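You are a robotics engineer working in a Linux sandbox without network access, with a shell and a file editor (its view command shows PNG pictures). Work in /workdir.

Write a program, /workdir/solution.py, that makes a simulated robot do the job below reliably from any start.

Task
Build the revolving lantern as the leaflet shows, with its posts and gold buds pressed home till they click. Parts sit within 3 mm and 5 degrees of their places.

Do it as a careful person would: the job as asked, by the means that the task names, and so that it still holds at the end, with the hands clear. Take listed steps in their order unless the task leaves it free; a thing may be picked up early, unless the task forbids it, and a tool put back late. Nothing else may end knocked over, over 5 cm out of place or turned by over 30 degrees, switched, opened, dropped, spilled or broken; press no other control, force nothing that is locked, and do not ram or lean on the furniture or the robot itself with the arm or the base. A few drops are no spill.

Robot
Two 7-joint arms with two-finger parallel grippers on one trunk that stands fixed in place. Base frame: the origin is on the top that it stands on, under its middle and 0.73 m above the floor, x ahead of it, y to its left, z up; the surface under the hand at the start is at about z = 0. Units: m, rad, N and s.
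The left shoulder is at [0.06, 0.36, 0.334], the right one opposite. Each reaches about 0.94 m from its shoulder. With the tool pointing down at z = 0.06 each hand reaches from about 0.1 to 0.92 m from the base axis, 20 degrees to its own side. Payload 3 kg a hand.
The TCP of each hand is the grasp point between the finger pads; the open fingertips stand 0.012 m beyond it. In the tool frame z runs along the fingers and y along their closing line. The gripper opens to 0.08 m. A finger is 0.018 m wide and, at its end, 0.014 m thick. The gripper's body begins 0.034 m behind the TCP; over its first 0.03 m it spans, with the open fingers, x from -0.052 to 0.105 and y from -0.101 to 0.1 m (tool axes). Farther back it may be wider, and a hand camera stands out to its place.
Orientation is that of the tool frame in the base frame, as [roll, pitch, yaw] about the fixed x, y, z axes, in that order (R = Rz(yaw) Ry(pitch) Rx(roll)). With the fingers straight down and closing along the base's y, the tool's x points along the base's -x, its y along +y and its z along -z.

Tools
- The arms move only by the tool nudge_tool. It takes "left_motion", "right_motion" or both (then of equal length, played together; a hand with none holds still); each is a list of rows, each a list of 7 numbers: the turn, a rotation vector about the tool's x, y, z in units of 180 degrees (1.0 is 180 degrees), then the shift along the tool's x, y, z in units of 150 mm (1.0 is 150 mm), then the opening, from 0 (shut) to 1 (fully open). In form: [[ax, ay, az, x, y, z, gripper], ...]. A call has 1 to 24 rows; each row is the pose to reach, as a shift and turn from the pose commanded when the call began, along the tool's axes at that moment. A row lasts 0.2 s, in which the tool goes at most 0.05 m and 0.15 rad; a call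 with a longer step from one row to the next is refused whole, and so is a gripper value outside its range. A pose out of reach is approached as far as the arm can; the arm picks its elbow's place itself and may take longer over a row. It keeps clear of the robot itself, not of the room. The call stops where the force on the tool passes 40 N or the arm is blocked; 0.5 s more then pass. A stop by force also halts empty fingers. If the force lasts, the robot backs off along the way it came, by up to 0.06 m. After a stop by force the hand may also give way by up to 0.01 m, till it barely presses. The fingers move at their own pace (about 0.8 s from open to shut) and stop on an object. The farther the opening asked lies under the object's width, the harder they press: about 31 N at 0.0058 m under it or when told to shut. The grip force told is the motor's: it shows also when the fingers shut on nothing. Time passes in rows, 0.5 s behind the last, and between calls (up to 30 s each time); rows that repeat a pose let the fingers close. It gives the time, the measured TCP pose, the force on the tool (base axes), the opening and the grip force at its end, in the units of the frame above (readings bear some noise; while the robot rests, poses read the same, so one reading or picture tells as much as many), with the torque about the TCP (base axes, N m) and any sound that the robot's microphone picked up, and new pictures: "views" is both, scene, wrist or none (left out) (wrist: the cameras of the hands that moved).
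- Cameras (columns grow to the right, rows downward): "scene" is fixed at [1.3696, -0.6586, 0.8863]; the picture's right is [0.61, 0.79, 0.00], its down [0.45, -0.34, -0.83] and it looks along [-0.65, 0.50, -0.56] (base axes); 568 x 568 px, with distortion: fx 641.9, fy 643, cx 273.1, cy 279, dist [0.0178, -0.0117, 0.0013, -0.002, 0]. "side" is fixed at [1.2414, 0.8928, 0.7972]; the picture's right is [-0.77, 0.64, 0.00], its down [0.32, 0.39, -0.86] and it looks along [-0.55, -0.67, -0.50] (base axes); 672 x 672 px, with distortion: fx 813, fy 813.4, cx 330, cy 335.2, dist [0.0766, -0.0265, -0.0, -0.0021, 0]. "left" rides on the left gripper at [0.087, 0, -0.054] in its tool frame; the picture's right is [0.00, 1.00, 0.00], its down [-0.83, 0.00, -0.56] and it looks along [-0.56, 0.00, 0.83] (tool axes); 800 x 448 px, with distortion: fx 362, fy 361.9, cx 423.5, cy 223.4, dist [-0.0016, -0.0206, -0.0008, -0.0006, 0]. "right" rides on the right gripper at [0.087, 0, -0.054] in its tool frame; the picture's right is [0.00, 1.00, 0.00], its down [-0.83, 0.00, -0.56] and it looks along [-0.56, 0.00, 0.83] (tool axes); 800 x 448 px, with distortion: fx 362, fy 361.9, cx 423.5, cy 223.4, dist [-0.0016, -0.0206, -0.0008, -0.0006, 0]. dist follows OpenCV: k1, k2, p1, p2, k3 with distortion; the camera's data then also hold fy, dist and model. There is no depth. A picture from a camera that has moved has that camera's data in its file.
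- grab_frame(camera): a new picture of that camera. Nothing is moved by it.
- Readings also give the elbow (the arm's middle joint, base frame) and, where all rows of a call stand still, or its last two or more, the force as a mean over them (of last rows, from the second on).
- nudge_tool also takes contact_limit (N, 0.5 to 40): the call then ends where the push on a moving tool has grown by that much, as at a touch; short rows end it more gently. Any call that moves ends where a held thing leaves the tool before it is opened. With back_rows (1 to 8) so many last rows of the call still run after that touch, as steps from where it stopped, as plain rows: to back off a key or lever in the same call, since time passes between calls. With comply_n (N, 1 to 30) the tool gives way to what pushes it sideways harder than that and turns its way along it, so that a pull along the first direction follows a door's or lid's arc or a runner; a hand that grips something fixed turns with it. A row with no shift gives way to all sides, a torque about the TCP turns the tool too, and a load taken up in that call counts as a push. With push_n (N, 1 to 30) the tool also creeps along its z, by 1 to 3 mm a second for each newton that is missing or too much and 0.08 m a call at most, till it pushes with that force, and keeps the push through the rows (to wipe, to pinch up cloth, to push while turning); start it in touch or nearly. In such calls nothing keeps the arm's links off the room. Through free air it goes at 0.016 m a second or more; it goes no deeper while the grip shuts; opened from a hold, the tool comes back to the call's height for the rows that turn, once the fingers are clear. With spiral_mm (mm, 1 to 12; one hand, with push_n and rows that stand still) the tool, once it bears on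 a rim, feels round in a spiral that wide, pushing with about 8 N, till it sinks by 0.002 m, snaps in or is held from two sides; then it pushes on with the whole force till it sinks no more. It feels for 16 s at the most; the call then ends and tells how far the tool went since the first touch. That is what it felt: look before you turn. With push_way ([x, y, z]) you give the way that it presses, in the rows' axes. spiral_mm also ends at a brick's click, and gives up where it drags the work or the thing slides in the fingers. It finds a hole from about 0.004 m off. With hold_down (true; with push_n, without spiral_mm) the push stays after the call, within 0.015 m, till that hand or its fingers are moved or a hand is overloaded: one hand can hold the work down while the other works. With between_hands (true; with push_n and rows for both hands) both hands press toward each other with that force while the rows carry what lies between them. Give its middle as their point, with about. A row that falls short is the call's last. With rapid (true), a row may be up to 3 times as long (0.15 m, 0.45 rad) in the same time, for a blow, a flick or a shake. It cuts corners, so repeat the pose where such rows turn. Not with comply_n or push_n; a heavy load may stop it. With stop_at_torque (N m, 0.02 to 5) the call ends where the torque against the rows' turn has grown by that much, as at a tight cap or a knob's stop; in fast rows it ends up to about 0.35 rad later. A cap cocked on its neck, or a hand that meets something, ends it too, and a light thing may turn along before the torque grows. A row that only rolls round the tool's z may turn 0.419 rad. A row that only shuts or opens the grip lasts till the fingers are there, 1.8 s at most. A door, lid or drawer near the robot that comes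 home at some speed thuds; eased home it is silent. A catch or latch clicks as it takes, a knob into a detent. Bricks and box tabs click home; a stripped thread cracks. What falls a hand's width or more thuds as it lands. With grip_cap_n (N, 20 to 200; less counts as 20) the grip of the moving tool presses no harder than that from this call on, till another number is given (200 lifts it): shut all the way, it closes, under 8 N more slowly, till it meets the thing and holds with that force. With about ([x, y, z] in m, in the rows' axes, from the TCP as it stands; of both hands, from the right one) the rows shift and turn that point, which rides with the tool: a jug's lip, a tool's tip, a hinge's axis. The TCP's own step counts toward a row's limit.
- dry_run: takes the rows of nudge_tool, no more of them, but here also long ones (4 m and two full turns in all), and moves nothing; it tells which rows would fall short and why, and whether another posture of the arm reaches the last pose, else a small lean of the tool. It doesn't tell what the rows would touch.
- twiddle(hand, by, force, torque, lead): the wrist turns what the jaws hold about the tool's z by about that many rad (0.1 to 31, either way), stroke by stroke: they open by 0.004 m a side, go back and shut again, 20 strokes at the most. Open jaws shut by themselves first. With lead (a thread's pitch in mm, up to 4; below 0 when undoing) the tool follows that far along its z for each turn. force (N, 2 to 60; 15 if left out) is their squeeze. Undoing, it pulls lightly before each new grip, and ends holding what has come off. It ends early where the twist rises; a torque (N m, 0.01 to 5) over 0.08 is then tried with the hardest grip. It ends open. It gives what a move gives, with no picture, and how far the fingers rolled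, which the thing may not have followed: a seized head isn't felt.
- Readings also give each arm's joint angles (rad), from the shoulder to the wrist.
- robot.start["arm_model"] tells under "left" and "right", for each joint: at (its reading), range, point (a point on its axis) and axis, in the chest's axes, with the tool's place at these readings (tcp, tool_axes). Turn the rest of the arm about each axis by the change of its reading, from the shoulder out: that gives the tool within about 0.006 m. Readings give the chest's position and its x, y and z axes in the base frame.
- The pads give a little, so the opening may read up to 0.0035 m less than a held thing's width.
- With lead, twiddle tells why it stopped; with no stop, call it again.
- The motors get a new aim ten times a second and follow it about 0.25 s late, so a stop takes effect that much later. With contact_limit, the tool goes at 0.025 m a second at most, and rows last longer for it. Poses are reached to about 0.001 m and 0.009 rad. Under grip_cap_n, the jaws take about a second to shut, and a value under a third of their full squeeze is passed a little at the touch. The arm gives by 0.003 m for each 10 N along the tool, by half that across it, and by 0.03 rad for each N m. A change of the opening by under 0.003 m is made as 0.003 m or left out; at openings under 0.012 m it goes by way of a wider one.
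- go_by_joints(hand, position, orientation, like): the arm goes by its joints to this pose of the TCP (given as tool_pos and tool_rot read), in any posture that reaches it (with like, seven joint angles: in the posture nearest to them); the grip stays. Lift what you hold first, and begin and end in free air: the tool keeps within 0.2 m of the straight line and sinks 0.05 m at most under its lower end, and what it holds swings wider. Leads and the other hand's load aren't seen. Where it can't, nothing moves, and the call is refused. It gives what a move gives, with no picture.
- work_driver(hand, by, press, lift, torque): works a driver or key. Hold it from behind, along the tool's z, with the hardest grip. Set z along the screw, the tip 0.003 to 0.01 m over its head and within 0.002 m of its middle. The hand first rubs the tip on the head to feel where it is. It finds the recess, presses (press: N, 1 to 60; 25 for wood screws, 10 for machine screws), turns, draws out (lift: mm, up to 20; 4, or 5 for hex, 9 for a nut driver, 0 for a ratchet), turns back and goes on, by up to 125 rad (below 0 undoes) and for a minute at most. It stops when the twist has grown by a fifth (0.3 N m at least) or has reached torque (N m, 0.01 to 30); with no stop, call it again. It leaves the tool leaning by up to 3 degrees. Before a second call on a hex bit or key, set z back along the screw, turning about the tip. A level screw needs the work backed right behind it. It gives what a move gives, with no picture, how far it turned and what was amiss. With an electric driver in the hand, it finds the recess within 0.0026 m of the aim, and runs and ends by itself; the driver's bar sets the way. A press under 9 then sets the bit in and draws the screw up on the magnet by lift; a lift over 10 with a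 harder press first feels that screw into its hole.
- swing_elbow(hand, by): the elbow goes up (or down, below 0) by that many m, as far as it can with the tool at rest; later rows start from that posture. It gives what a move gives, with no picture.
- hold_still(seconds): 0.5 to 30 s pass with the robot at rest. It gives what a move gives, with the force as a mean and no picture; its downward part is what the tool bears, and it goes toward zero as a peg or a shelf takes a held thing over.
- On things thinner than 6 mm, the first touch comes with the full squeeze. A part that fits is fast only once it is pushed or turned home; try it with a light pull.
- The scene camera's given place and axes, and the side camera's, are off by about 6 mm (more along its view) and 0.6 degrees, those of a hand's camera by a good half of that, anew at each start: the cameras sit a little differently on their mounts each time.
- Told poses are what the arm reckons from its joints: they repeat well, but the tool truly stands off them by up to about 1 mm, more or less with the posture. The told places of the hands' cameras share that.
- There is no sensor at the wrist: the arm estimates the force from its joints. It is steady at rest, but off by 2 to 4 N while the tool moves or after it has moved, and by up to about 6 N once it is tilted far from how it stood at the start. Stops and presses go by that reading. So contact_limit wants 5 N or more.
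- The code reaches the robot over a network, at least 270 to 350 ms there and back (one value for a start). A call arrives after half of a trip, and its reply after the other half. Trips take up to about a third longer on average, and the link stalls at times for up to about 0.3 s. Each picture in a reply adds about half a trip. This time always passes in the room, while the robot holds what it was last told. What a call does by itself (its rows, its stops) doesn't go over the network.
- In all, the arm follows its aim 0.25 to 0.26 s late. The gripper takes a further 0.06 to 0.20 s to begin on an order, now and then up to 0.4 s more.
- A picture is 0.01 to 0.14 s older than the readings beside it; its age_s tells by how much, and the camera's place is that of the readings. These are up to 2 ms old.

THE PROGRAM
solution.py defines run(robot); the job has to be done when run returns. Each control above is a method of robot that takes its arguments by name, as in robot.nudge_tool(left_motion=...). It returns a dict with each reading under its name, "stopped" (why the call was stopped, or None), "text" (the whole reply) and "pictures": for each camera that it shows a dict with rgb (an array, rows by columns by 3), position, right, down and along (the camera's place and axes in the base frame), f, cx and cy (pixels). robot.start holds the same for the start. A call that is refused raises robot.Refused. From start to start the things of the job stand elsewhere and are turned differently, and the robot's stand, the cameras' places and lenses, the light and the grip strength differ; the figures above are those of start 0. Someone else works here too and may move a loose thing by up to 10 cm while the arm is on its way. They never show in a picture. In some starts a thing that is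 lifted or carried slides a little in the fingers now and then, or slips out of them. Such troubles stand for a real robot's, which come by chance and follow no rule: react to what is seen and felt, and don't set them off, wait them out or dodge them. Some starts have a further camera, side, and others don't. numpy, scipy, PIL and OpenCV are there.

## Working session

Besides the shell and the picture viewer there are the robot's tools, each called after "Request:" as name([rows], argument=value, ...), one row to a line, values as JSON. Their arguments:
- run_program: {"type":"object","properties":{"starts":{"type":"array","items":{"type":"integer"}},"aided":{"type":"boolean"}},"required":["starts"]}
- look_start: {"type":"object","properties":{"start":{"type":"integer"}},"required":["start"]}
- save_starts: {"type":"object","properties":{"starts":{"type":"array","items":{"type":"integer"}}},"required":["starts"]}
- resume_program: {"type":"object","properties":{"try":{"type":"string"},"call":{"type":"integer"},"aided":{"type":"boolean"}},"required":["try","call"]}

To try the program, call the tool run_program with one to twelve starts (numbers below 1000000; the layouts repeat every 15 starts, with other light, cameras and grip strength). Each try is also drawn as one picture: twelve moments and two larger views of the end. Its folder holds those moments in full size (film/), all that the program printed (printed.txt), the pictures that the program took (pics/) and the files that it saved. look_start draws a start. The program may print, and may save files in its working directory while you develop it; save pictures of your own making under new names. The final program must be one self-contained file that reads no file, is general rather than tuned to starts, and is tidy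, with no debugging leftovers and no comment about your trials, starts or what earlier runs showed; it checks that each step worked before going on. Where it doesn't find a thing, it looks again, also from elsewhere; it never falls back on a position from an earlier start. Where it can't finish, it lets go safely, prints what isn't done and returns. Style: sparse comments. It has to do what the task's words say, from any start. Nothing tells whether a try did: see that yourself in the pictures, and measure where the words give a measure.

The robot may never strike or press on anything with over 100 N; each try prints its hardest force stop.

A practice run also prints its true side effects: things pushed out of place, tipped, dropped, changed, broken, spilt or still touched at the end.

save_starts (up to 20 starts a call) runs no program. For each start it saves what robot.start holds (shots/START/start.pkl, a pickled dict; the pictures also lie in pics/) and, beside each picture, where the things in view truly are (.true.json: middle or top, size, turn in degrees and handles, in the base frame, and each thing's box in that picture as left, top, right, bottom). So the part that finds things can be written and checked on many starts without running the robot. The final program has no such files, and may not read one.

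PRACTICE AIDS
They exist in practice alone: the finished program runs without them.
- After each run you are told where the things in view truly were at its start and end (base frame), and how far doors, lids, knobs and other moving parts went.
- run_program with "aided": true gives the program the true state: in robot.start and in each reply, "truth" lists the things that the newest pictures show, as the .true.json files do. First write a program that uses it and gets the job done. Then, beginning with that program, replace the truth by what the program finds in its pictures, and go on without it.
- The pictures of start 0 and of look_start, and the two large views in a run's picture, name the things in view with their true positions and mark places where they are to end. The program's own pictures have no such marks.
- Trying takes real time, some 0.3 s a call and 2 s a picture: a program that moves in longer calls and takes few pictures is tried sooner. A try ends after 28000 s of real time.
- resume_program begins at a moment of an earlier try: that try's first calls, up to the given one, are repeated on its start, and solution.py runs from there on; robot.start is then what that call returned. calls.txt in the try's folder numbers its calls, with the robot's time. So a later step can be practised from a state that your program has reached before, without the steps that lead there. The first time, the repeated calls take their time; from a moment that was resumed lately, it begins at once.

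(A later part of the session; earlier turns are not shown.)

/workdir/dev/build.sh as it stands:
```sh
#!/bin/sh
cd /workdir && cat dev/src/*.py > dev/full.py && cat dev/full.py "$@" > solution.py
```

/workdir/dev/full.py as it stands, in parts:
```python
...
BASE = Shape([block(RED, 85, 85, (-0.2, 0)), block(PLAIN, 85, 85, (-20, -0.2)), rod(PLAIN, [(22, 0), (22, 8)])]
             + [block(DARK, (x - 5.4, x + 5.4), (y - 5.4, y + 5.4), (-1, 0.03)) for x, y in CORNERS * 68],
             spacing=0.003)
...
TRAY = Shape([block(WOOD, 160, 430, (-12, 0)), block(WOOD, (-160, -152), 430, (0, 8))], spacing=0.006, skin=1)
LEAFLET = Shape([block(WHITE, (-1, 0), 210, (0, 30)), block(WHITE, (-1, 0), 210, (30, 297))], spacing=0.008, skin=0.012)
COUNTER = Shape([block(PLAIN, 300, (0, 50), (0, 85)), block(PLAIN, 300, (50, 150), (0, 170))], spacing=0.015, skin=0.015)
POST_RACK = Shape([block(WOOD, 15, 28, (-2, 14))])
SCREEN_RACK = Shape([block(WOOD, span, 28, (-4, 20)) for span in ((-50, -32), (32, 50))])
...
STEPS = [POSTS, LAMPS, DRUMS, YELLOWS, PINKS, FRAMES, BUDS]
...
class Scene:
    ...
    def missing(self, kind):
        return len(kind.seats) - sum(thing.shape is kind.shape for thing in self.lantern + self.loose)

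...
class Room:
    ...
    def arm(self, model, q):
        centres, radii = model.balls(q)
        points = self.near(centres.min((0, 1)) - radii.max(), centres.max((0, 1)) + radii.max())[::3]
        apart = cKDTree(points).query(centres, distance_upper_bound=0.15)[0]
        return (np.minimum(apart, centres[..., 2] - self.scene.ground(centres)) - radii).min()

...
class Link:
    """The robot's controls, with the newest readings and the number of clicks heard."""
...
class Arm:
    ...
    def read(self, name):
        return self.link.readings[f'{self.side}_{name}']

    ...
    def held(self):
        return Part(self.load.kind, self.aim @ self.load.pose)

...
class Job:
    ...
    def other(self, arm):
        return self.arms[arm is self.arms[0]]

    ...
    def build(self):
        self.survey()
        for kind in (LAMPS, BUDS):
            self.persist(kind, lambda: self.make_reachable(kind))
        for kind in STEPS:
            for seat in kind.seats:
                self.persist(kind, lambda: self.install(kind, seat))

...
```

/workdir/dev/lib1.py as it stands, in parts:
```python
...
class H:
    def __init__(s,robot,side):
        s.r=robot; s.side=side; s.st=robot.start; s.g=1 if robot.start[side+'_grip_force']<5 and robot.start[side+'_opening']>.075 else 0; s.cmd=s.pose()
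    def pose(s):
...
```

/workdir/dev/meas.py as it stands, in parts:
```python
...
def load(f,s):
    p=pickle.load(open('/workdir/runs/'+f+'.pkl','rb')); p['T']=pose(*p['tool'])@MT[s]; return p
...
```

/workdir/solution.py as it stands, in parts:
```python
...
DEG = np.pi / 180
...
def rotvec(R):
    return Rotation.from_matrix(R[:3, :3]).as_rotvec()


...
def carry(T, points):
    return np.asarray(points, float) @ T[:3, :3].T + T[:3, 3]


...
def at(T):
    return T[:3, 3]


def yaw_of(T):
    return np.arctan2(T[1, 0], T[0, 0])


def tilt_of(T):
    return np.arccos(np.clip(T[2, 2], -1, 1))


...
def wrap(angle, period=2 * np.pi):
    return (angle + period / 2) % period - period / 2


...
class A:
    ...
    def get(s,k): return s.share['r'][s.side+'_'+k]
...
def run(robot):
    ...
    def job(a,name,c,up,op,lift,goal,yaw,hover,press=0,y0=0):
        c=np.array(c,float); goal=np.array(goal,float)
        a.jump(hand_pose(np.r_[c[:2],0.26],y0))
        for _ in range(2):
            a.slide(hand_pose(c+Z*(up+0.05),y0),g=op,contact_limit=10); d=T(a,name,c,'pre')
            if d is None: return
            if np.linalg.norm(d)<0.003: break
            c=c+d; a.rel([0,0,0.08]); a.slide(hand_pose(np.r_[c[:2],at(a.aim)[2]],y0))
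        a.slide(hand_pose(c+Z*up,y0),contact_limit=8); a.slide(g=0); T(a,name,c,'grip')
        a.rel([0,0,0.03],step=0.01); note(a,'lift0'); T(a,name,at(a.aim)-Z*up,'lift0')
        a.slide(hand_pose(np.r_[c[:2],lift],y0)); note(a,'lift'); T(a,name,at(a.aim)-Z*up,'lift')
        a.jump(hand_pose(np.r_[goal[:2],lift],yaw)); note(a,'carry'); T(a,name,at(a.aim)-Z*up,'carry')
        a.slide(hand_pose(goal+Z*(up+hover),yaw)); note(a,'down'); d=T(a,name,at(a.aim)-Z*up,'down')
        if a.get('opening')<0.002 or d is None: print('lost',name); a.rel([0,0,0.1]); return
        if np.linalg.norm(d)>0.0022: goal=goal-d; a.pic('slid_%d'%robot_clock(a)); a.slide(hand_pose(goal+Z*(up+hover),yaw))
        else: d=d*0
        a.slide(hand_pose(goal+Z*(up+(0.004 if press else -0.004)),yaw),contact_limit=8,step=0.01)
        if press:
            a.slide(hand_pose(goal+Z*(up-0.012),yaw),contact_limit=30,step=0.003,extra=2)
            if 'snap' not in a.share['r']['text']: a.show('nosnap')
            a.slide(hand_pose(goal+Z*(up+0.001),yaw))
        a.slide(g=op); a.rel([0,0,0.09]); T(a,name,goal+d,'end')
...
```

```bash
cd /workdir/dev/src && cat i_job.py; cd ..; cat off.py t17.py t15.py ed.py
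```

```text
# ---------------------------------------------------------------- the job

ATTEMPTS = 8
DIRECT = True
PECKS = np.array([(0, 0), (0, 0), (1, 0), (-1, 0), (0, 1), (0, -1), (1.4, 1.4), (-1.4, -1.4), (1.4, -1.4), (-1.4, 1.4)])
SEARCH_ORDER = [FRAMES, DRUMS, POSTS, YELLOWS, PINKS, LAMPS, BUDS]


def gaze(point, height, yaw, pitch, roll=0):
    """The tool pose at a height from which its camera faces a point; angles in degrees."""
    tool = hand_pose(Z * height, yaw * DEG, pitch * DEG, roll * DEG)
    eye, sight = carry(tool, (0.087, 0, -0.054)), tool[:3, :3] @ (-0.5, 0, 0.866)
    return shifted(tool, point - eye - sight * (point[2] - eye[2]) / sight[2])


class Job:
    def __init__(self, robot):
        self.link, self.scene = Link(robot), Scene()
        self.arms = [Arm(self.link, side) for side in ('left', 'right')]
        self.origin = None  # the tool's pose where its load was taken
        self.clue = None    # where a part went missing

    # -------- moving and looking

    def other(self, arm):
        return self.arms[arm is self.arms[0]]

    def room(self, arm):
        return Room(self.scene, self.scene.things() + [self.other(arm).body])

    def park(self, arm):
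        arm.travel(self.room(arm), hand_pose((0.42, arm.sign * 0.56, 0.38)))

    def go(self, arm, target):
        """Travels to a pose, with the other arm out of the way."""
        other = self.other(arm)
        reach = min(other.sign * (at(other.aim) - carry(target, -d * Z))[1] for d in (0, 0.25))
        if reach < 0.24:
            self.park(other)
        arm.travel(self.room(arm), target)

    def watch(self, arm, target):
        """Places the other hand where it sees the lantern while this one works at the target."""
        other = self.other(arm)
        post = gaze(at(self.scene.base) + Z * 0.11, 0.29, -other.sign * 118, -20)
        beyond = max(other.sign * (carry(T, -d * Z) - at(post))[1] for d in (0, 0.25) for T in (target, arm.aim))
        post = shifted(post, Y * other.sign * max(beyond + 0.245, 0))
        if gap(at(post), at(other.aim)) > 0.04 or angle_between(post, other.aim) > 0.1:
            other.travel(self.room(other), post)

    def look(self, *arms):
        reply = self.link.call('nudge_tool', **{arm.side + '_motion': [arm.row()] for arm in arms}, views='wrist')
        for arm in arms:
            arm.check_load()
        return [arm.view(reply['pictures'][arm.side], [self.other(arm).body]) for arm in arms]

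    def tour(self, arm, poses):
        """Views from those of the poses that the arm gets to."""
        views = []
        arm.grip(0.08)
        for tool in poses:
            try:
                self.go(arm, tool)
            except Trouble:
                continue
            views += self.look(arm)
        return views

    def sweep(self, yaw, pitch, x, ys):
        return [view for arm in self.arms for view in self.tour(
            arm, [hand_pose((x, arm.sign * y + 0.02, 0.33), -arm.sign * yaw * DEG, pitch * DEG) for y in ys])]

    # -------- finding

    def survey(self):
        """Looks over the table, calibrates both cameras on the base, and finds everything."""
        views = self.sweep(0, 30, 0.51, (0.08, 0.28, 0.48))
        base = self.scene.find_base(views)
        if base is None:
            views += self.sweep(180, 12, 0.5, (0.08, 0.28, 0.48))
            base = self.scene.find_base(views)
        if base is None:
            raise Trouble('the base is not to be seen')
        bases = []
        for arm in self.arms[::-1]:
            turns = [(0, 5, 0), (45, 10, 20), (90, 30, -10), (135, 10, -20), (180, 25, 0)]
            poses = [gaze(at(base), 0.26, -arm.sign * yaw, pitch, -arm.sign * roll) for yaw, pitch, roll in turns]
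            poses += [hand_pose((0.45, arm.sign * y + 0.04, 0.31), -arm.sign * np.pi, 12 * DEG) for y in (0.24, 0.46)]
            views += self.tour(arm, poses)
            own = [view for view in views if view.camera is arm.camera]
            balance(arm.camera, own, base)
            place, share = calibrate(arm.camera, own, base, ())
            if share < 0.5:
                raise Trouble(f'the {arm.side} camera does not make out the base')
            bases.append(place)
        self.scene.find_furniture(views, bases[0])
        self.scene.gather(SEARCH_ORDER, views, self.scene.bounds())
        if any(self.scene.missing(kind) for kind in STEPS):
            self.search(SEARCH_ORDER)

    def search(self, kinds):
        """Looks for missing parts: round the place where one was last, then all over the table."""
        scene, clue, views = self.scene, self.clue, []
        self.clue = None
        if clue is not None:
            arm = self.arms[int(clue[1] < 0)]
            spot = np.r_[clue[:2], 0.03]
            views = self.tour(arm, [gaze(spot, 0.31, -arm.sign * yaw, 15) for yaw in (-60, 0, 60, 120, 180)])
            low, high = scene.bounds()
            scene.gather(kinds, views, (np.maximum(low, clue[:2] - 0.2), np.minimum(high, clue[:2] + 0.2)))
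        for yaw, pitch, x in ((0, 30, 0.56), (180, 20, 0.48), (90, 25, 0.42)):
            if any(scene.missing(kind) for kind in kinds):
                views += self.sweep(yaw, pitch, x, (0.06, 0.2, 0.34, 0.48))
                scene.gather(kinds, views, scene.bounds())

    def lose(self, part, why):
        self.clue = part.middle
        if part in self.scene.loose:
            self.scene.loose.remove(part)
        raise Trouble(f'the {part.kind.name} {why}')

    def track_part(self, part, views):
        move, share = refit([part], views, self.scene.things(part), part.kind.nearby)
        if min(share, support(outlines([part.moved(move)], views[-1:], self.scene.things(part)))) < 0.7 * part.kind.least:
            self.lose(part, 'is not where it was')
        part.pose = self.scene.settled(part.kind, move @ part.pose)

    def track_load(self, arm, views):
        arm.aim = views[0].tool
        held = arm.held
        move, share = refit([held], views, self.scene.things(), (1, 0.4, 1.5, 0.4, 0.8, 1), arm.aim)
        if share > 0.15:
            arm.load.pose = inv(arm.aim) @ move @ held.pose

    def track_lantern(self, views, others):
        scene = self.scene
        others = others + scene.fixed + scene.loose
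        move, share = refit(scene.lantern, views, others, (2, 2, 0.3, 0.02, 0.02, 1), scene.base)
        if share < 0.25:
            raise Trouble('the lantern is not where it was')
        scene.move_lantern(move)

    # -------- handling

    def take(self, plan):
        """Looks at the part twice, grips it, lifts it and sees how it sits in the fingers."""
        arm, part, grip, scene = plan.arm, plan.part, plan.grip, self.scene
        room = self.room(arm)
        arm.grip(grip.opening)
        asides = (shifted(plan.pick @ pose((0, y, -0.09)), Z * z) for z in np.arange(0, 0.4, 0.03) for y in (0.07, -0.07))
        aside = next((tool for tool in asides if room.passage(arm, tool) > 0.022), plan.pick @ HOVER)
        views, pick = [], plan.pick
        for outlook in (inv(pick) @ aside, HOVER):
            self.go(arm, pick @ outlook)
            views += self.look(arm)
            self.track_part(part, views)
            pick = part.kind.matched(part.pose, pick @ inv(grip.pose)) @ grip.pose
        if Room(scene, scene.things(part)).hand(pick, grip.opening).min() < 0.0005:
            raise Trouble(f'there is no room round the {part.kind.name}')
        arm.aim = views[-1].tool
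        arm.slide(pick @ pose(-0.035 * Z))
        arm.slide(pick, step=0.005, limit=8)
        if np.linalg.norm(at(arm.tool) - at(pick)) > 0.003:
            arm.slide(pick @ HOVER)
            raise Trouble(f'the fingers met something at the {part.kind.name}')
        off = at(inv(arm.tool) @ pick) * (1, 0, 1)
        arm.grip(0)
        if not max(grip.width - 0.009, 0.0015) < arm.read('opening') < grip.width + 0.004:
            arm.grip(grip.opening)
            arm.slide(pick @ HOVER)
            self.lose(part, 'was not caught')
        scene.loose.remove(part)
        arm.load, self.origin = Part(part.kind, pose(off) @ inv(grip.pose)), pick
        arm.slide(shifted(pick, Z * 0.025), step=0.008)
        arm.slide(shifted(pick, Z * max(part.kind.lead, 0.06)))
        self.track_load(arm, self.look(arm))

    def let_go(self, arm, opening):
        """Opens the fingers and draws them back; gives the part as it was left."""
        part = Part(arm.load.kind, arm.tool @ arm.load.pose)
        arm.load = None
        self.scene.loose.append(part)
        arm.grip(opening)
        arm.slide(arm.aim @ HOVER, step=0.012)
        return part

    def set_down(self, arm, tool, opening):
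        arm.slide(shifted(tool, Z * 0.012))
        arm.slide(shifted(tool, -Z * 0.008), step=0.002, limit=6)
        part = self.let_go(arm, opening)
        part.pose = self.scene.settled(part.kind, part.pose)

    def shift(self, plan):
        """Moves a part to another resting place."""
        arm, tool = plan.arm, plan.place
        self.take(plan)
        self.go(arm, shifted(tool, Z * 0.04))
        if tilt_of(plan.goal) < DEG:
            self.track_load(arm, self.look(arm))
            true = plan.part.kind.matched(plan.goal, arm.held.pose) @ inv(arm.load.pose)
            if self.room(arm).hand(true, plan.grip.opening).min() > 0.001:
                tool = true
        self.set_down(arm, tool, plan.grip.opening)

    def line_up(self, arm, seat, height):
        """Brings the load to a height over its seat, by both cameras; gives the tool's pose when seated."""
        for _ in range(3):
            views = self.look(arm, self.other(arm))
            self.track_lantern(views, [arm.held])
            self.track_load(arm, views)
            goal = arm.load.kind.matched(self.scene.base @ seat, arm.held.pose)
            off = at(arm.held.pose) - at(goal) - Z * height
            tool = goal @ inv(arm.load.pose)
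            arm.slide(shifted(tool, Z * height))
            if np.linalg.norm(off * (1, 1, 0.2)) < 0.0012:
                break
        return tool

    def enter(self, arm, seat):
        """Lowers the load till it has found its way in; gives the tool's pose when seated."""
        kind = arm.load.kind
        for peck in PECKS:
            tool = self.line_up(arm, seat, kind.lead)
            tool = shifted(tool, self.scene.base[:3, :2] @ peck * 0.0013)
            arm.slide(shifted(tool, Z * kind.lead))
            arm.slide(shifted(tool, Z * (0.003 if kind.clicks else -0.005)), step=0.003, limit=7)
            if at(arm.tool)[2] - at(tool)[2] < kind.entered:
                return tool
            arm.slide(shifted(tool, Z * kind.lead), step=0.015)
        raise Trouble(f'the {kind.name} does not go in')

    def press_home(self, arm, tool, clicks):
        for depth in (0.009, 0.016, 0.02):
            if self.link.clicks > clicks:
                return
            arm.slide(shifted(tool, -Z * depth), step=0.003, limit=32, rest=2)
            arm.slide(shifted(tool, Z * (at(arm.tool) - at(tool))[2]), step=0.005)
        if self.link.clicks == clicks:
            raise Trouble(f'the {arm.load.kind.name} does not click')

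    def insert(self, plan, seat):
        """Takes a part, puts it in its seat and checks that it sits there."""
        arm, kind, scene = plan.arm, plan.part.kind, self.scene
        self.take(plan)
        self.watch(arm, plan.place)
        self.go(arm, shifted(plan.place, Z * (kind.lead + 0.012)))
        clicks = self.link.clicks
        tool = self.enter(arm, seat)
        if kind.clicks:
            self.press_home(arm, tool, clicks)
        part = self.let_go(arm, plan.grip.opening)
        goal = kind.matched(scene.base @ seat, part.pose)
        if not kind.clicks:
            views = self.look(arm, self.other(arm))
            self.track_lantern(views, [part])
            move, share = refit([part], views, scene.things(part), (3, 3, 3, 3, 3, 3))
            part.pose = move @ part.pose
            goal = kind.matched(scene.base @ seat, part.pose)
            if share < 0.5 * kind.least:
                self.lose(part, 'is not in its place')
            if np.linalg.norm(part.middle - Thing(kind.shape, goal).middle) > 0.003 or angle_between(goal, part.pose) > 5 * DEG:
                raise Trouble(f'the {kind.name} does not sit right')
        scene.loose.remove(part)
        scene.lantern.append(Thing(kind.shape, goal))

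    def free_hands(self):
        """After a trouble: puts back what is held, or notes where it was lost."""
        for arm in self.arms:
            try:
                if arm.load:
                    arm.check_load()
                    self.go(arm, shifted(self.origin, Z * 0.04))
                    self.set_down(arm, self.origin, arm.read('opening') + 0.016)
            except Trouble as trouble:
                print(f'Could not put it back: {trouble}.')
            if arm.load and arm.read('opening') < 0.0015:
                self.clue, arm.load = arm.held.middle, None

    # -------- planning

    def planner(self, part, grips, goals, things):
        return Planner(Room(self.scene, things), self.arms, part.kind, grips, goals)

    def onward(self, part, seats, things):
        """Gives a function that plans a part's next move among things: into a seat if it stands, else upright."""
        kind, scene = part.kind, self.scene
        spots = scene.stations(things) + [upright(spot) for spot in scene.free_spots(part, kind.footing)[:3]]
        inserter = self.planner(part, kind.grips, [scene.base @ seat for seat in seats], things)
        stander = self.planner(part, kind.side_grips, spots, things)
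        return lambda there, margin=0.0015: (inserter if there.stands else stander).plan(there, margin)

    def plan_shift(self, part, later):
        """A way to stand a part up, or to bring it to a spot from which there is a way on, now or later."""
        kind, things = part.kind, self.scene.things(part)
        if part.stands:
            grips, stances, radius, ways = kind.grips, [pose()], kind.footing, [later]
        else:
            now = self.onward(part, [], things)
            plan = now(part)
            if plan:
                return plan
            stances = resting(kind.shape, 0, [tilt_of(part.pose) / DEG], COMPASS)
            grips, radius, ways = [*kind.side_grips, *rough_grips(part)], kind.shape.radius, [later, now]
        mover = self.planner(part, grips, [], things)
        for spot in self.scene.free_spots(part, radius) if mover.picks(part) else ():
            places = [shifted(stance, spot) for stance in stances]
            mover.aim_at([place for place in places if any(way(Part(kind, place), 0.004) for way in ways)])
            plan = mover.plan(part)
            if plan:
                return plan

    def persist(self, kind, step):
        """Repeats a step for a kind of part till it reports that it is done."""
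        for _ in range(ATTEMPTS):
            try:
                if self.clue is not None or not self.scene.parts(kind):
                    self.search([kind])
                if step():
                    return
            except Trouble as trouble:
                print(f'Trying again: {trouble}.')
                self.free_hands()
        raise Trouble(f'the {kind.name} could not be placed')

    def install(self, kind, seat):
        """Puts a part into the seat, or moves one toward that; tells whether the seat is filled."""
        scene, parts = self.scene, self.scene.parts(kind)
        grips = [*kind.grips, *kind.side_grips] if DIRECT else kind.grips
        plan = cheapest(self.planner(p, grips, [scene.base @ seat], scene.things(p)).plan(p) for p in parts)
        if plan:
            self.insert(plan, seat)
            return True
        ways = [(part, self.onward(part, [seat], scene.things(part))) for part in parts]
        plan = cheapest(way(part) for part, way in ways if not part.stands)
        plan = plan or next(filter(None, itertools.starmap(self.plan_shift, ways)), None)
        if not plan:
            raise Trouble(f'no {kind.name} is within reach')
        self.shift(plan)

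    def make_reachable(self, kind):
        """Moves one part that would be hard to take once the steps before its own are done; tells if there is none."""
        scene, earlier = self.scene, STEPS[:STEPS.index(kind)]
        built = [Thing(k.shape, scene.base @ seat) for k in earlier for seat in k.seats]
        for part in scene.parts(kind):
            later = self.onward(part, kind.seats, scene.things(part, *(p for p in scene.loose if p.kind in earlier)) + built)
            plan = not later(part, 0.004) and self.plan_shift(part, later)
            if plan:
                self.shift(plan)
                return False
        return True

    def build(self):
        self.survey()
        for kind in (LAMPS, BUDS):
            self.persist(kind, lambda: self.make_reachable(kind))
        for kind in STEPS:
            for seat in kind.seats:
                self.persist(kind, lambda: self.install(kind, seat))

    def withdraw(self):
        self.free_hands()
        for arm in self.arms:
            try:
                self.park(arm)
            except Trouble as trouble:
                print(f'Could not withdraw: {trouble}.')


def run(robot):
    job = Job(robot)
    try:
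        job.build()
        print('The lantern is built.')
    except Trouble as trouble:
        left = [(len(k.seats) - sum(t.shape is k.shape for t in job.scene.lantern), k.name) for k in STEPS]
        print(f'Stopped: {trouble}. Not placed:', ', '.join(f'{n} x {name}' for n, name in left if n))
    job.withdraw()
import sys,os,time,pickle,glob; sys.path.insert(0,'/workdir/dev')
os.environ['OMP_NUM_THREADS']='1'
os.system('cd /workdir && cat dev/src/*.py > dev/full.py')
from full import *
from mont import mont
import sv
np.set_printoptions(precision=2,suppress=True,linewidth=200)
def tool_of(p,r): return pose(p,Rotation.from_euler('xyz',r).as_matrix())
def survey(n,cal=False):
    st,o=sv.load(n)
    cams={s:Camera(st['pictures'][s],tool_of(st[s+'_tool_pos'],st[s+'_tool_rot'])) for s in ('left','right')}
    nom={s:c.mount for s,c in cams.items()}
    if cal:
        for s,(m,t) in pickle.load(open('/workdir/dev/cal.pkl','rb'))[n].items(): cams[s].mount,cams[s].tray=m,t
    V=[View(cams[v['side']],v['pic']['rgb'],pose(v['pos'],Camera(v['pic'],np.eye(4)).mount@inv(nom[v['side']])),0.08) for v in o]
    for v,w in zip(V,o): v.tag,v.side=w['tag'],w['side']
    by=[-0.045,0.055,-0.045,0.055,-0.045,0.055,0.105,-0.045,-0.045,0.105,0.055,0.055,0.055,0.055,-0.045][n]
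    return st,cams,V,by
def truths(n):
    import json
    out=[]
    for f in glob.glob('/workdir/shots/%d/pics/*.true.json'%n):
        for t in json.load(open(f))['things']:
            if not any(t['name']==u['name'] and t['centre']==u['centre'] for u in out): out.append(t)
    return out
def draw(view,things,others=(),zoom=4,pad=12,size=None,reach=2.5,whole=False):
    L=outlines(things,[view],others)
    uv=np.concatenate([view.project(t.cloud) for t in things]); lo=np.maximum(uv.min(0)-pad,0).astype(int); hi=np.minimum(uv.max(0)+pad,view.camera.size).astype(int)
    if whole: lo,hi=np.zeros(2,int),view.camera.size
    if (hi-lo).min()<5: return np.zeros((size or 10,size or 10,3),np.uint8)
    if size: zoom=size/max(hi-lo)
    im=cv2.resize(np.ascontiguousarray(view.rgb[lo[1]:hi[1],lo[0]:hi[0],::-1]),None,fx=zoom,fy=zoom,interpolation=cv2.INTER_CUBIC)
    f=lambda p:tuple(np.round(((p-lo+.5)*zoom-.5)*8).astype(int).tolist())
    for l in L:
        l.measure(np.eye(4),reach); e,w,P,_=l.errors(np.eye(4),2.5)
        for p,a in zip(view.project(P),w/np.maximum(l.length,1e-6)): cv2.circle(im,f(p),9,(0,255,0) if a>.4 else (255,0,0),-1,cv2.LINE_AA,3)
    return im

def true_things(n,by):
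    out=[('base',BASE,upright([0.475,by,0.04])),('tray',TRAY,upright([0.475,by,0.012]))]
    for t in truths(n):
        c=np.array(t['centre']); y=t['yaw']*DEG; nm=t['name']
        if 'post' in nm: out+=[('post',POST,upright(c-Z*0.088)),('rack',POST_RACK,upright(c-Z*0.088))]
        if 'screen' in nm: out+=[(nm,YELLOW_SCREEN if 'yel' in nm else PINK_SCREEN,upright(c-Z*0.07)),('rack',SCREEN_RACK,upright(c-Z*0.07))]
        if 'frame' in nm: out.append(('frame',FRAME,upright(c-Z*0.017,y)))
        for k,S,h in (('lamp',LAMP,.056),('drum',DRUM,.0525),('bud',BUD,.015)):
            if k in nm:
                a=t['tilt']*DEG; d=rot(Z*(y-np.pi/2))@X
                if k=='drum': d=X
                if k=='lamp' and a>1: d=-Y
                ax=Z*np.cos(a)+d*np.sin(a); out.append((k,S,pointing(c-h*ax,ax)))
    T=[Thing(S,P) for _,S,P in out]
    for t,o in zip(T,out): t.name=o[0]
    return T

def pic(f,side=None,opening=None,n=1):
    p=pickle.load(open('/workdir/runs/'+f+'.pkl','rb')); side=p.get('side',side)
    st=pickle.load(open('/workdir/shots/%d/start.pkl'%n,'rb'))
    c=Camera(st['pictures'][side],tool_of(st[side+'_tool_pos'],st[side+'_tool_rot'])); nom=c.mount
    c.mount,c.tray=pickle.load(open('/workdir/dev/cal.pkl','rb'))[n][side]
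    return View(c,p['rgb'],pose(p['tool'][0],Camera(p,np.eye(4)).mount@inv(nom)),p.get('opening',opening or 0.08))
# offline planner test
from t15 import *
class FL:
    def __init__(s,st): s.start=st
def job_of(n):
    sc,V,by,st=scene_of(n); st=pickle.load(open('/workdir/shots/%d/start.pkl'%n,'rb'))
    j=Job(FL(st)); j.scene=sc; return j
def show(p): return 'None' if not p else '%s %.1f pick(%s y%.0f l%.0f) place(y%.0f l%.0f z%.0f)'%(p.arm.side[0],p.cost,np.round(at(p.pick)*1e3)[:2].astype(int),wrap(np.arctan2(-p.pick[0,1],p.pick[1,1]))/DEG,180-tilt_of(p.pick)/DEG,wrap(np.arctan2(-p.place[0,1],p.place[1,1]))/DEG,180-tilt_of(p.place)/DEG,at(p.place)[2]*1e3)
if __name__=='__main__':
  for n in map(int,sys.argv[1:]):
    j=job_of(n); sc=j.scene; t0=time.time(); print('== layout',n)
    def shift(plan):
        print('  shift',plan.part.kind.name,show(plan),np.round(at(plan.goal)*1e3)); plan.part.pose=sc.settled(plan.part.kind,plan.goal)
    def insert(plan,seat):
        if plan.part.kind in (BUDS,LAMPS,DRUMS,FRAMES) or n==1: print('  ins',plan.part.kind.name,show(plan))
        sc.loose.remove(plan.part); sc.lantern.append(Thing(plan.part.shape,sc.base@seat))
    j.shift,j.insert=shift,insert; j.survey=lambda:None; j.free_hands=lambda:sys.exit('no')
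    try: j.build()
    except (Trouble,SystemExit) as t: print('FAIL',t)
    print('  t %.1f'%(time.time()-t0))
from off import *
def scene_of(n,skip=()):
    cal,loose,fixed,base,table=pickle.load(open('/tmp/scene%d.pkl'%n,'rb'))
    st,cams,V,by=survey(n)
    for s,(m,t) in cal.items(): cams[s].mount,cams[s].tray=m,t
    sc=Scene(); sc.table=table; sc.lantern=[Thing(BASE,base)]
    sc.fixed=[Thing([TRAY,LEAFLET,COUNTER,POST_RACK,SCREEN_RACK][k],p) for k,p in fixed]; sc.tray=sc.fixed[0]
    sc.loose=[Part(STEPS[k],p) for k,p in loose if STEPS[k] not in skip]
    return sc,V,by,st
if __name__=='__main__':
  kind={'lamp':LAMPS,'bud':BUDS}[sys.argv[1]]
  for n in map(int,sys.argv[2:]):
    sc,V,by,st=scene_of(n,(LAMPS,BUDS)); T=true_things(n,by)
    marks=[kind.shape.solids[k] for k in kind.marks]
    print(n,'true',[np.round(t.middle*1e3) for t in T if t.shape is kind.shape])
    for poses in Chart(V,sc.things(sc.tray),*sc.bounds(),sc.table).peaks(marks,kind.stances,len(kind.seats)+6):
        thing,share=identify([Thing(kind.shape,p) for p in poses[:kind.tries]],V,sc.things(),kind.spread)
        t=min(T,key=lambda t:gap(thing.middle,t.middle))
        print('   ',np.round(Thing(kind.shape,poses[0]).middle*1e3),np.round(thing.middle*1e3),'tilt %.0f bottom %.1f share %.2f'%(tilt_of(thing.pose)/DEG,thing.bottom*1e3,share),t.name,round(gap(thing.middle,t.middle)*1e3))
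def sub(p,*pairs):
    p='/workdir/dev/'+p
    s=open(p).read()
    for a,b in zip(pairs[::2],pairs[1::2]):
        assert a in s,(p,a)
        s=s.replace(a,b)
    open(p,'w').write(s)
```

```bash
cd /workdir
cat > dev/dbg.py <<'E'


# ---- debug hooks
import time as _t, pickle as _pk
_LOG = open('log.txt', 'w')
_S = {'clock': 0, 'n': 0, 'truth': {}, 'views': 0}
np.set_printoptions(precision=1, suppress=True, linewidth=200)
def log(*a):
    print('%4d %6.1f %5.1f' % (_S['n'], _S['clock'], _t.process_time()), *a, file=_LOG, flush=True)
_call = Link.call
def _c(self, control, **k):
    try:
        r = _call(self, control, **k)
    except Trouble as t:
        log('   REFUSED', t); raise
    _S['clock'] = r.get('clock', 0); _S['n'] += 1
    if 'truth' in r and r['truth'] and r.get('pictures'): _S['truth'] = r['truth']
    side = k.get('hand') or ('left' if 'left_motion' in k else 'right')
    heard = re.findall('heard:[^\n]*', r['text'])
    if r['stopped'] or heard or 'contact_limit' in k:
        log('     ', control, side, 'lim', k.get('contact_limit'), 'pos', np.array(r[side + '_tool_pos']) * 1e3, 'F', np.array(r[side + '_wrist_force']), 'open', r[side + '_opening'], (r['stopped'] or '')[:60], heard)
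    return r
Link.call = _c
_H = {'post': .088, 'lamp': .056, 'drum': .0525, 'screen': .07, 'frame': .017, 'bud': .015, 'base': None}
def terr(name, P):
    key = next(k for k in _H if k in name)
    c = carry(P, Z * _H[key]) if _H[key] else at(P)
    T = [t for t in _S['truth'] if key in t['name']]
    if not T: return ''
    t = min(T, key=lambda t: np.linalg.norm(np.array(t['centre']) - c))
    return 'ERR %s tilt %.1f/%.1f' % ((c - t['centre']) * 1e3, tilt_of(P) / DEG, t.get('tilt', 0))
def _wrap(cls, name, before=None, after=None):
    f = getattr(cls, name)
    def g(self, *a, **k):
        if before: log(name, before(self, *a, **k))
        try:
            r = f(self, *a, **k)
        except Trouble as t:
            log('  !', name, t); raise
        if after: log(' ', name, '->', after(self, r, *a, **k))
        return r
    setattr(cls, name, g)
def _show(p): return '%s %s cost %.1f pick(%s y%.0f l%.0f) place(%s y%.0f l%.0f)' % (p.part.kind.name, p.arm.side, p.cost, at(p.pick) * 1e3, wrap(np.arctan2(-p.pick[0, 1], p.pick[1, 1])) / DEG, 180 - tilt_of(p.pick) / DEG, at(p.place) * 1e3, wrap(np.arctan2(-p.place[0, 1], p.place[1, 1])) / DEG, 180 - tilt_of(p.place) / DEG)
_refit = refit
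def refit(group, views, others, spread, pivot=None):
    r = _refit(group, views, others, spread, pivot)
    _S['fit'] = 'share %.2f moved %s %.1fdeg' % (r[1], (carry(r[0], group[0].middle) - group[0].middle) * 1e3, np.linalg.norm(rotvec(r[0])) / DEG)
    return r
_wrap(Job, 'survey', lambda s: '', lambda s, r: [(p.kind.name, np.round(p.middle * 1e3).astype(int).tolist(), round(tilt_of(p.pose) / DEG)) for p in s.scene.loose])
_wrap(Job, 'search', lambda s, k: [x.name for x in k], lambda s, r, k: [s.scene.missing(x) for x in k])
_wrap(Job, 'insert', lambda s, p, *a: _show(p), lambda s, r, p, *a: _S['fit'])
_wrap(Job, 'shift', lambda s, p: _show(p))
_wrap(Job, 'park', lambda s, a: a.side)
_wrap(Job, 'track_part', None, lambda s, r, p, v: _S['fit'] + ' ' + terr(p.kind.name, p.pose))
_wrap(Job, 'track_load', None, lambda s, r, a, v: _S['fit'] + ' ' + terr(a.load.kind.name, a.held.pose))
_wrap(Job, 'track_lantern', None, lambda s, r, *a: _S['fit'] + ' ' + terr('base', s.scene.base) + ' yaw %.2f' % (yaw_of(s.scene.base) / DEG))
_wrap(Job, 'free_hands', lambda s: '')
_wrap(Arm, 'route')
_look = Job.look
def _l(self, *arms):
    v = _look(self, *arms)
    _S['views'] += 1
    sc = self.scene
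    shapes = [TRAY, LEAFLET, COUNTER, POST_RACK, SCREEN_RACK, BASE] + [k.shape for k in STEPS]
    d = dict(views=[(w.camera, w.rgb, w.tool, a.read('opening'), a.side, self.other(a).tool, self.other(a).read('opening')) for w, a in zip(v, arms)],
             table=sc.table, truth=_S['truth'], joints={a.side: a.joints for a in self.arms},
             loads={a.side: (shapes.index(a.load.shape), a.load.pose) for a in self.arms if a.load},
             **{k: [(shapes.index(t.shape), t.pose) for t in getattr(sc, k)] for k in ('fixed', 'lantern', 'loose')})
    d['views'] = [((c.mount, c.focus, c.centre, c.dist, c.size, c.tray), cv2.imencode('.png', im)[1], *r) for c, im, *r in d['views']]
    _pk.dump(d, open('look%04d.pkl' % _S['n'], 'wb'))
    return v
Job.look = _l
E
dev/build.sh dev/dbg.py; python -c "
import ast;ast.parse(open('solution.py').read())"; df -h /workdir | tail -1; ls runs/014*| head -20
```

```text
/dev/vda        252G  2.2G   79G   3% /
runs/014_start106:
calls.txt
film
film.png
log.txt
printed.txt
slid_176.pkl
slid_176.png
solution.py

runs/014_start121:
calls.txt
film
film.png
log.txt
printed.txt
slid_174.pkl
slid_174.png
solution.py
```

Request:
run_program(starts=[7,0,11], aided=true)

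```text
start 7: the program ran to its end; ended at 840 s after 462 calls; force stops 0; side effects: none; picture: runs/015_start7/film.png
truly, at the start (base frame, m): pivot lamp middle [0.615, -0.076, 0.068], turned 143.0 degrees; fish drum middle [0.407, 0.104, 0.065], turned -1.0 degrees; yellow screen middle [0.41, -0.417, 0.086], turned -180.0 degrees; yellow screen middle [0.41, -0.307, 0.086], turned -180.0 degrees; pink screen middle [0.41, -0.362, 0.086], turned -180.0 degrees; pink screen middle [0.41, -0.252, 0.086], turned -180.0 degrees; lantern top frame middle [0.427, 0.317, 0.029], turned 163.0 degrees; lantern post middle [0.55, -0.42, 0.102], turned 90.0 degrees; lantern post middle [0.55, -0.365, 0.102], turned 90.0 degrees; lantern post middle [0.55, -0.31, 0.102], turned 90.0 degrees; lantern post middle [0.55, -0.255, 0.102], turned 90.0 degrees; gold bud middle [0.6, 0.148, 0.023], turned -89.0 degrees; gold bud middle [0.6, 0.05, 0.023], turned 170.0 degrees; gold bud middle [0.466, 0.179, 0.023], turned 64.0 degrees; gold bud middle [0.688, 0.215, 0.011], turned 118.0 degrees; lantern base middle [0.475, -0.045, 0.03], turned 90.0 degrees
truly, at the end (base frame, m): pivot lamp middle [0.478, -0.047, 0.096], turned 69.0 degrees; fish drum middle [0.478, -0.047, 0.123], turned -14.0 degrees; yellow screen middle [0.405, -0.413, 0.086], turned -180.0 degrees; yellow screen middle [0.41, -0.049, 0.11], turned 91.0 degrees; pink screen middle [0.41, -0.362, 0.086], turned -180.0 degrees; pink screen middle [0.41, -0.252, 0.086], turned -180.0 degrees; lantern top frame middle [0.427, 0.317, 0.029], turned 163.0 degrees; lantern post middle [0.411, -0.116, 0.114], turned 93.0 degrees; lantern post middle [0.547, -0.113, 0.114], turned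 93.0 degrees; lantern post middle [0.544, 0.023, 0.114], turned 93.0 degrees; lantern post middle [0.408, 0.02, 0.114], turned 91.0 degrees; gold bud middle [0.6, 0.148, 0.023], turned -89.0 degrees; gold bud middle [0.599, 0.258, 0.023], turned 178.0 degrees; gold bud middle [0.467, 0.179, 0.023], turned 64.0 degrees; gold bud middle [0.688, 0.215, 0.011], turned 118.0 degrees; lime middle [0.42, -0.73, 0.111], turned 100.0 degrees
Trying again: the yellow screen is not where it was.
Trying again: the yellow screen is not where it was.
Trying again: the yellow screen is no longer in the fingers.
Could not put it back: the yellow screen is no longer in the fingers.
Trying again: the lantern is not where it was.
Trying again: the lantern is not where it was.
Trying again: the lantern is not where it was.
Trying again: the lantern is not where it was.
Trying again: the lantern is not where it was.
Trying again: the lantern is not where it was.
Stopped: the yellow screen could not be placed. Not placed: 1 x yellow screen, 2 x pink screen, 1 x top frame, 4 x bud

start 0: the program ran to its end; ended at 760 s after 444 calls; force stops 0; side effects: none; picture: runs/015_start0/film.png
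truly, at the start (base frame, m): pivot lamp middle [0.437, -0.207, 0.068], turned 63.0 degrees; fish drum middle [0.659, 0.014, 0.061], turned 60.0 degrees; yellow screen middle [0.41, -0.417, 0.086], turned -180.0 degrees; yellow screen middle [0.41, -0.307, 0.086], turned -180.0 degrees; pink screen middle [0.41, -0.362, 0.086], turned -180.0 degrees; pink screen middle [0.41, -0.252, 0.086], turned -180.0 degrees; lantern top frame middle [0.517, 0.361, 0.029], turned -104.0 degrees; lantern post middle [0.55, -0.42, 0.102], turned 90.0 degrees; lantern post middle [0.55, -0.365, 0.102], turned 90.0 degrees; lantern post middle [0.55, -0.31, 0.102], turned 90.0 degrees; lantern post middle [0.55, -0.255, 0.102], turned 90.0 degrees; gold bud middle [0.472, 0.082, 0.023], turned -91.0 degrees; gold bud middle [0.51, 0.152, 0.023], turned -105.0 degrees; gold bud middle [0.425, 0.111, 0.023], turned 107.0 degrees; gold bud middle [0.651, 0.223, 0.011], turned -154.0 degrees; lime middle [0.42, -0.73, 0.111], turned 100.0 degrees
truly, at the end (base frame, m): pivot lamp middle [0.437, -0.207, 0.068], turned 63.0 degrees; fish drum middle [0.659, 0.014, 0.061], turned 60.0 degrees; yellow screen middle [0.41, -0.417, 0.086], turned 180.0 degrees; yellow screen middle [0.41, -0.307, 0.086], turned 180.0 degrees; pink screen middle [0.41, -0.362, 0.086], turned 180.0 degrees; pink screen middle [0.41, -0.252, 0.086], turned 180.0 degrees; lantern top frame middle [0.517, 0.361, 0.029], turned -104.0 degrees; lantern post middle [0.407, 0.023, 0.114], turned 92.0 degrees; lantern post middle [0.551, -0.365, 0.102], turned 89.0 degrees; lantern post middle [0.55, -0.309, 0.102], turned 85.0 degrees; lantern post middle [0.55, -0.255, 0.102], turned 90.0 degrees; gold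 bud middle [0.361, 0.235, 0.023], turned -180.0 degrees; gold bud middle [0.51, 0.152, 0.023], turned -105.0 degrees; gold bud middle [0.401, 0.156, 0.023], turned 136.0 degrees; gold bud middle [0.6, 0.175, 0.023], turned -134.0 degrees; lime middle [0.42, -0.73, 0.111], turned 100.0 degrees
Trying again: the post does not click.
Trying again: the post does not click.
Trying again: the post does not go in.
Trying again: the lantern is not where it was.
Trying again: the lantern is not where it was.
Trying again: the lantern is not where it was.
Trying again: the lantern is not where it was.
Trying again: the lantern is not where it was.
Trying again: the lantern is not where it was.
Trying again: the lantern is not where it was.
Stopped: the post could not be placed. Not placed: 3 x post, 1 x lamp, 1 x drum, 2 x yellow screen, 2 x pink screen, 1 x top frame, 4 x bud

start 11: the program ran to its end; ended at 832 s after 475 calls; force stops 2, the hardest at 145 N; side effects: lantern pink0 is still touched; picture: runs/015_start11/film.png
truly, at the start (base frame, m): pivot lamp middle [0.355, -0.006, 0.068], turned -6.0 degrees; fish drum middle [0.383, 0.23, 0.065], turned -179.0 degrees; yellow screen middle [0.41, -0.317, 0.086], turned -180.0 degrees; yellow screen middle [0.41, -0.207, 0.086], turned -180.0 degrees; pink screen middle [0.41, -0.262, 0.086], turned -180.0 degrees; pink screen middle [0.41, -0.152, 0.086], turned -180.0 degrees; lantern top frame middle [0.42, 0.385, 0.029], turned 90.0 degrees; lantern post middle [0.55, -0.32, 0.102], turned 90.0 degrees; lantern post middle [0.55, -0.265, 0.102], turned 90.0 degrees; lantern post middle [0.55, -0.21, 0.102], turned 90.0 degrees; lantern post middle [0.55, -0.155, 0.102], turned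 90.0 degrees; gold bud middle [0.651, 0.386, 0.011], turned -109.0 degrees; gold bud middle [0.62, 0.304, 0.023], turned 179.0 degrees; gold bud middle [0.605, 0.017, 0.023], turned 47.0 degrees; gold bud middle [0.475, 0.264, 0.023], turned -180.0 degrees; lantern base middle [0.475, 0.055, 0.03], turned 90.0 degrees
truly, at the end (base frame, m): pivot lamp middle [0.474, 0.055, 0.096], turned -31.0 degrees; fish drum middle [0.474, 0.054, 0.123], turned -180.0 degrees; yellow screen middle [0.542, 0.053, 0.11], turned 90.0 degrees; yellow screen middle [0.406, 0.055, 0.11], turned 89.0 degrees; pink screen middle [0.421, -0.56, 0.315], turned 0.0 degrees; pink screen middle [0.474, -0.014, 0.11], turned 180.0 degrees; lantern top frame middle [0.42, 0.385, 0.029], turned 90.0 degrees; lantern post middle [0.543, 0.122, 0.114], turned 90.0 degrees; lantern post middle [0.406, -0.013, 0.114], turned 91.0 degrees; lantern post middle [0.542, -0.014, 0.114], turned 89.0 degrees; lantern post middle [0.407, 0.123, 0.114], turned -179.0 degrees; gold bud middle [0.599, 0.421, 0.023], turned 93.0 degrees; gold bud middle [0.594, 0.241, 0.023], turned 13.0 degrees; gold bud middle [0.562, 0.252, 0.023], turned 44.0 degrees; gold bud middle [0.475, 0.264, 0.023], turned -180.0 degrees; lime middle [0.42, -0.63, 0.111], turned 100.0 degrees
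Trying again: the yellow screen does not sit right.
Trying again: the pink screen does not sit right.
Trying again: the pink screen is not where it was.
Trying again: the lantern is not where it was.
Trying again: the lantern is not where it was.
Trying again: the lantern is not where it was.
Trying again: the pink screen is not where it was.
Trying again: the lantern is not where it was.
Trying again: the lantern is not where it was.
Could not put it back: the right arm was stopped: stopped in row 1 (right hand): the force on the tool passed its limit at 145 N (the readings are from after the stop); the commanded pose is now the measured one.
Stopped: the pink screen could not be placed. Not placed: 2 x pink screen, 1 x top frame, 4 x bud
Could not put it back: the right arm was stopped: stopped in row 1 (right hand): the force on the tool passed its limit at 114 N (the readings are from after the stop); the commanded pose is now the measured one.
```

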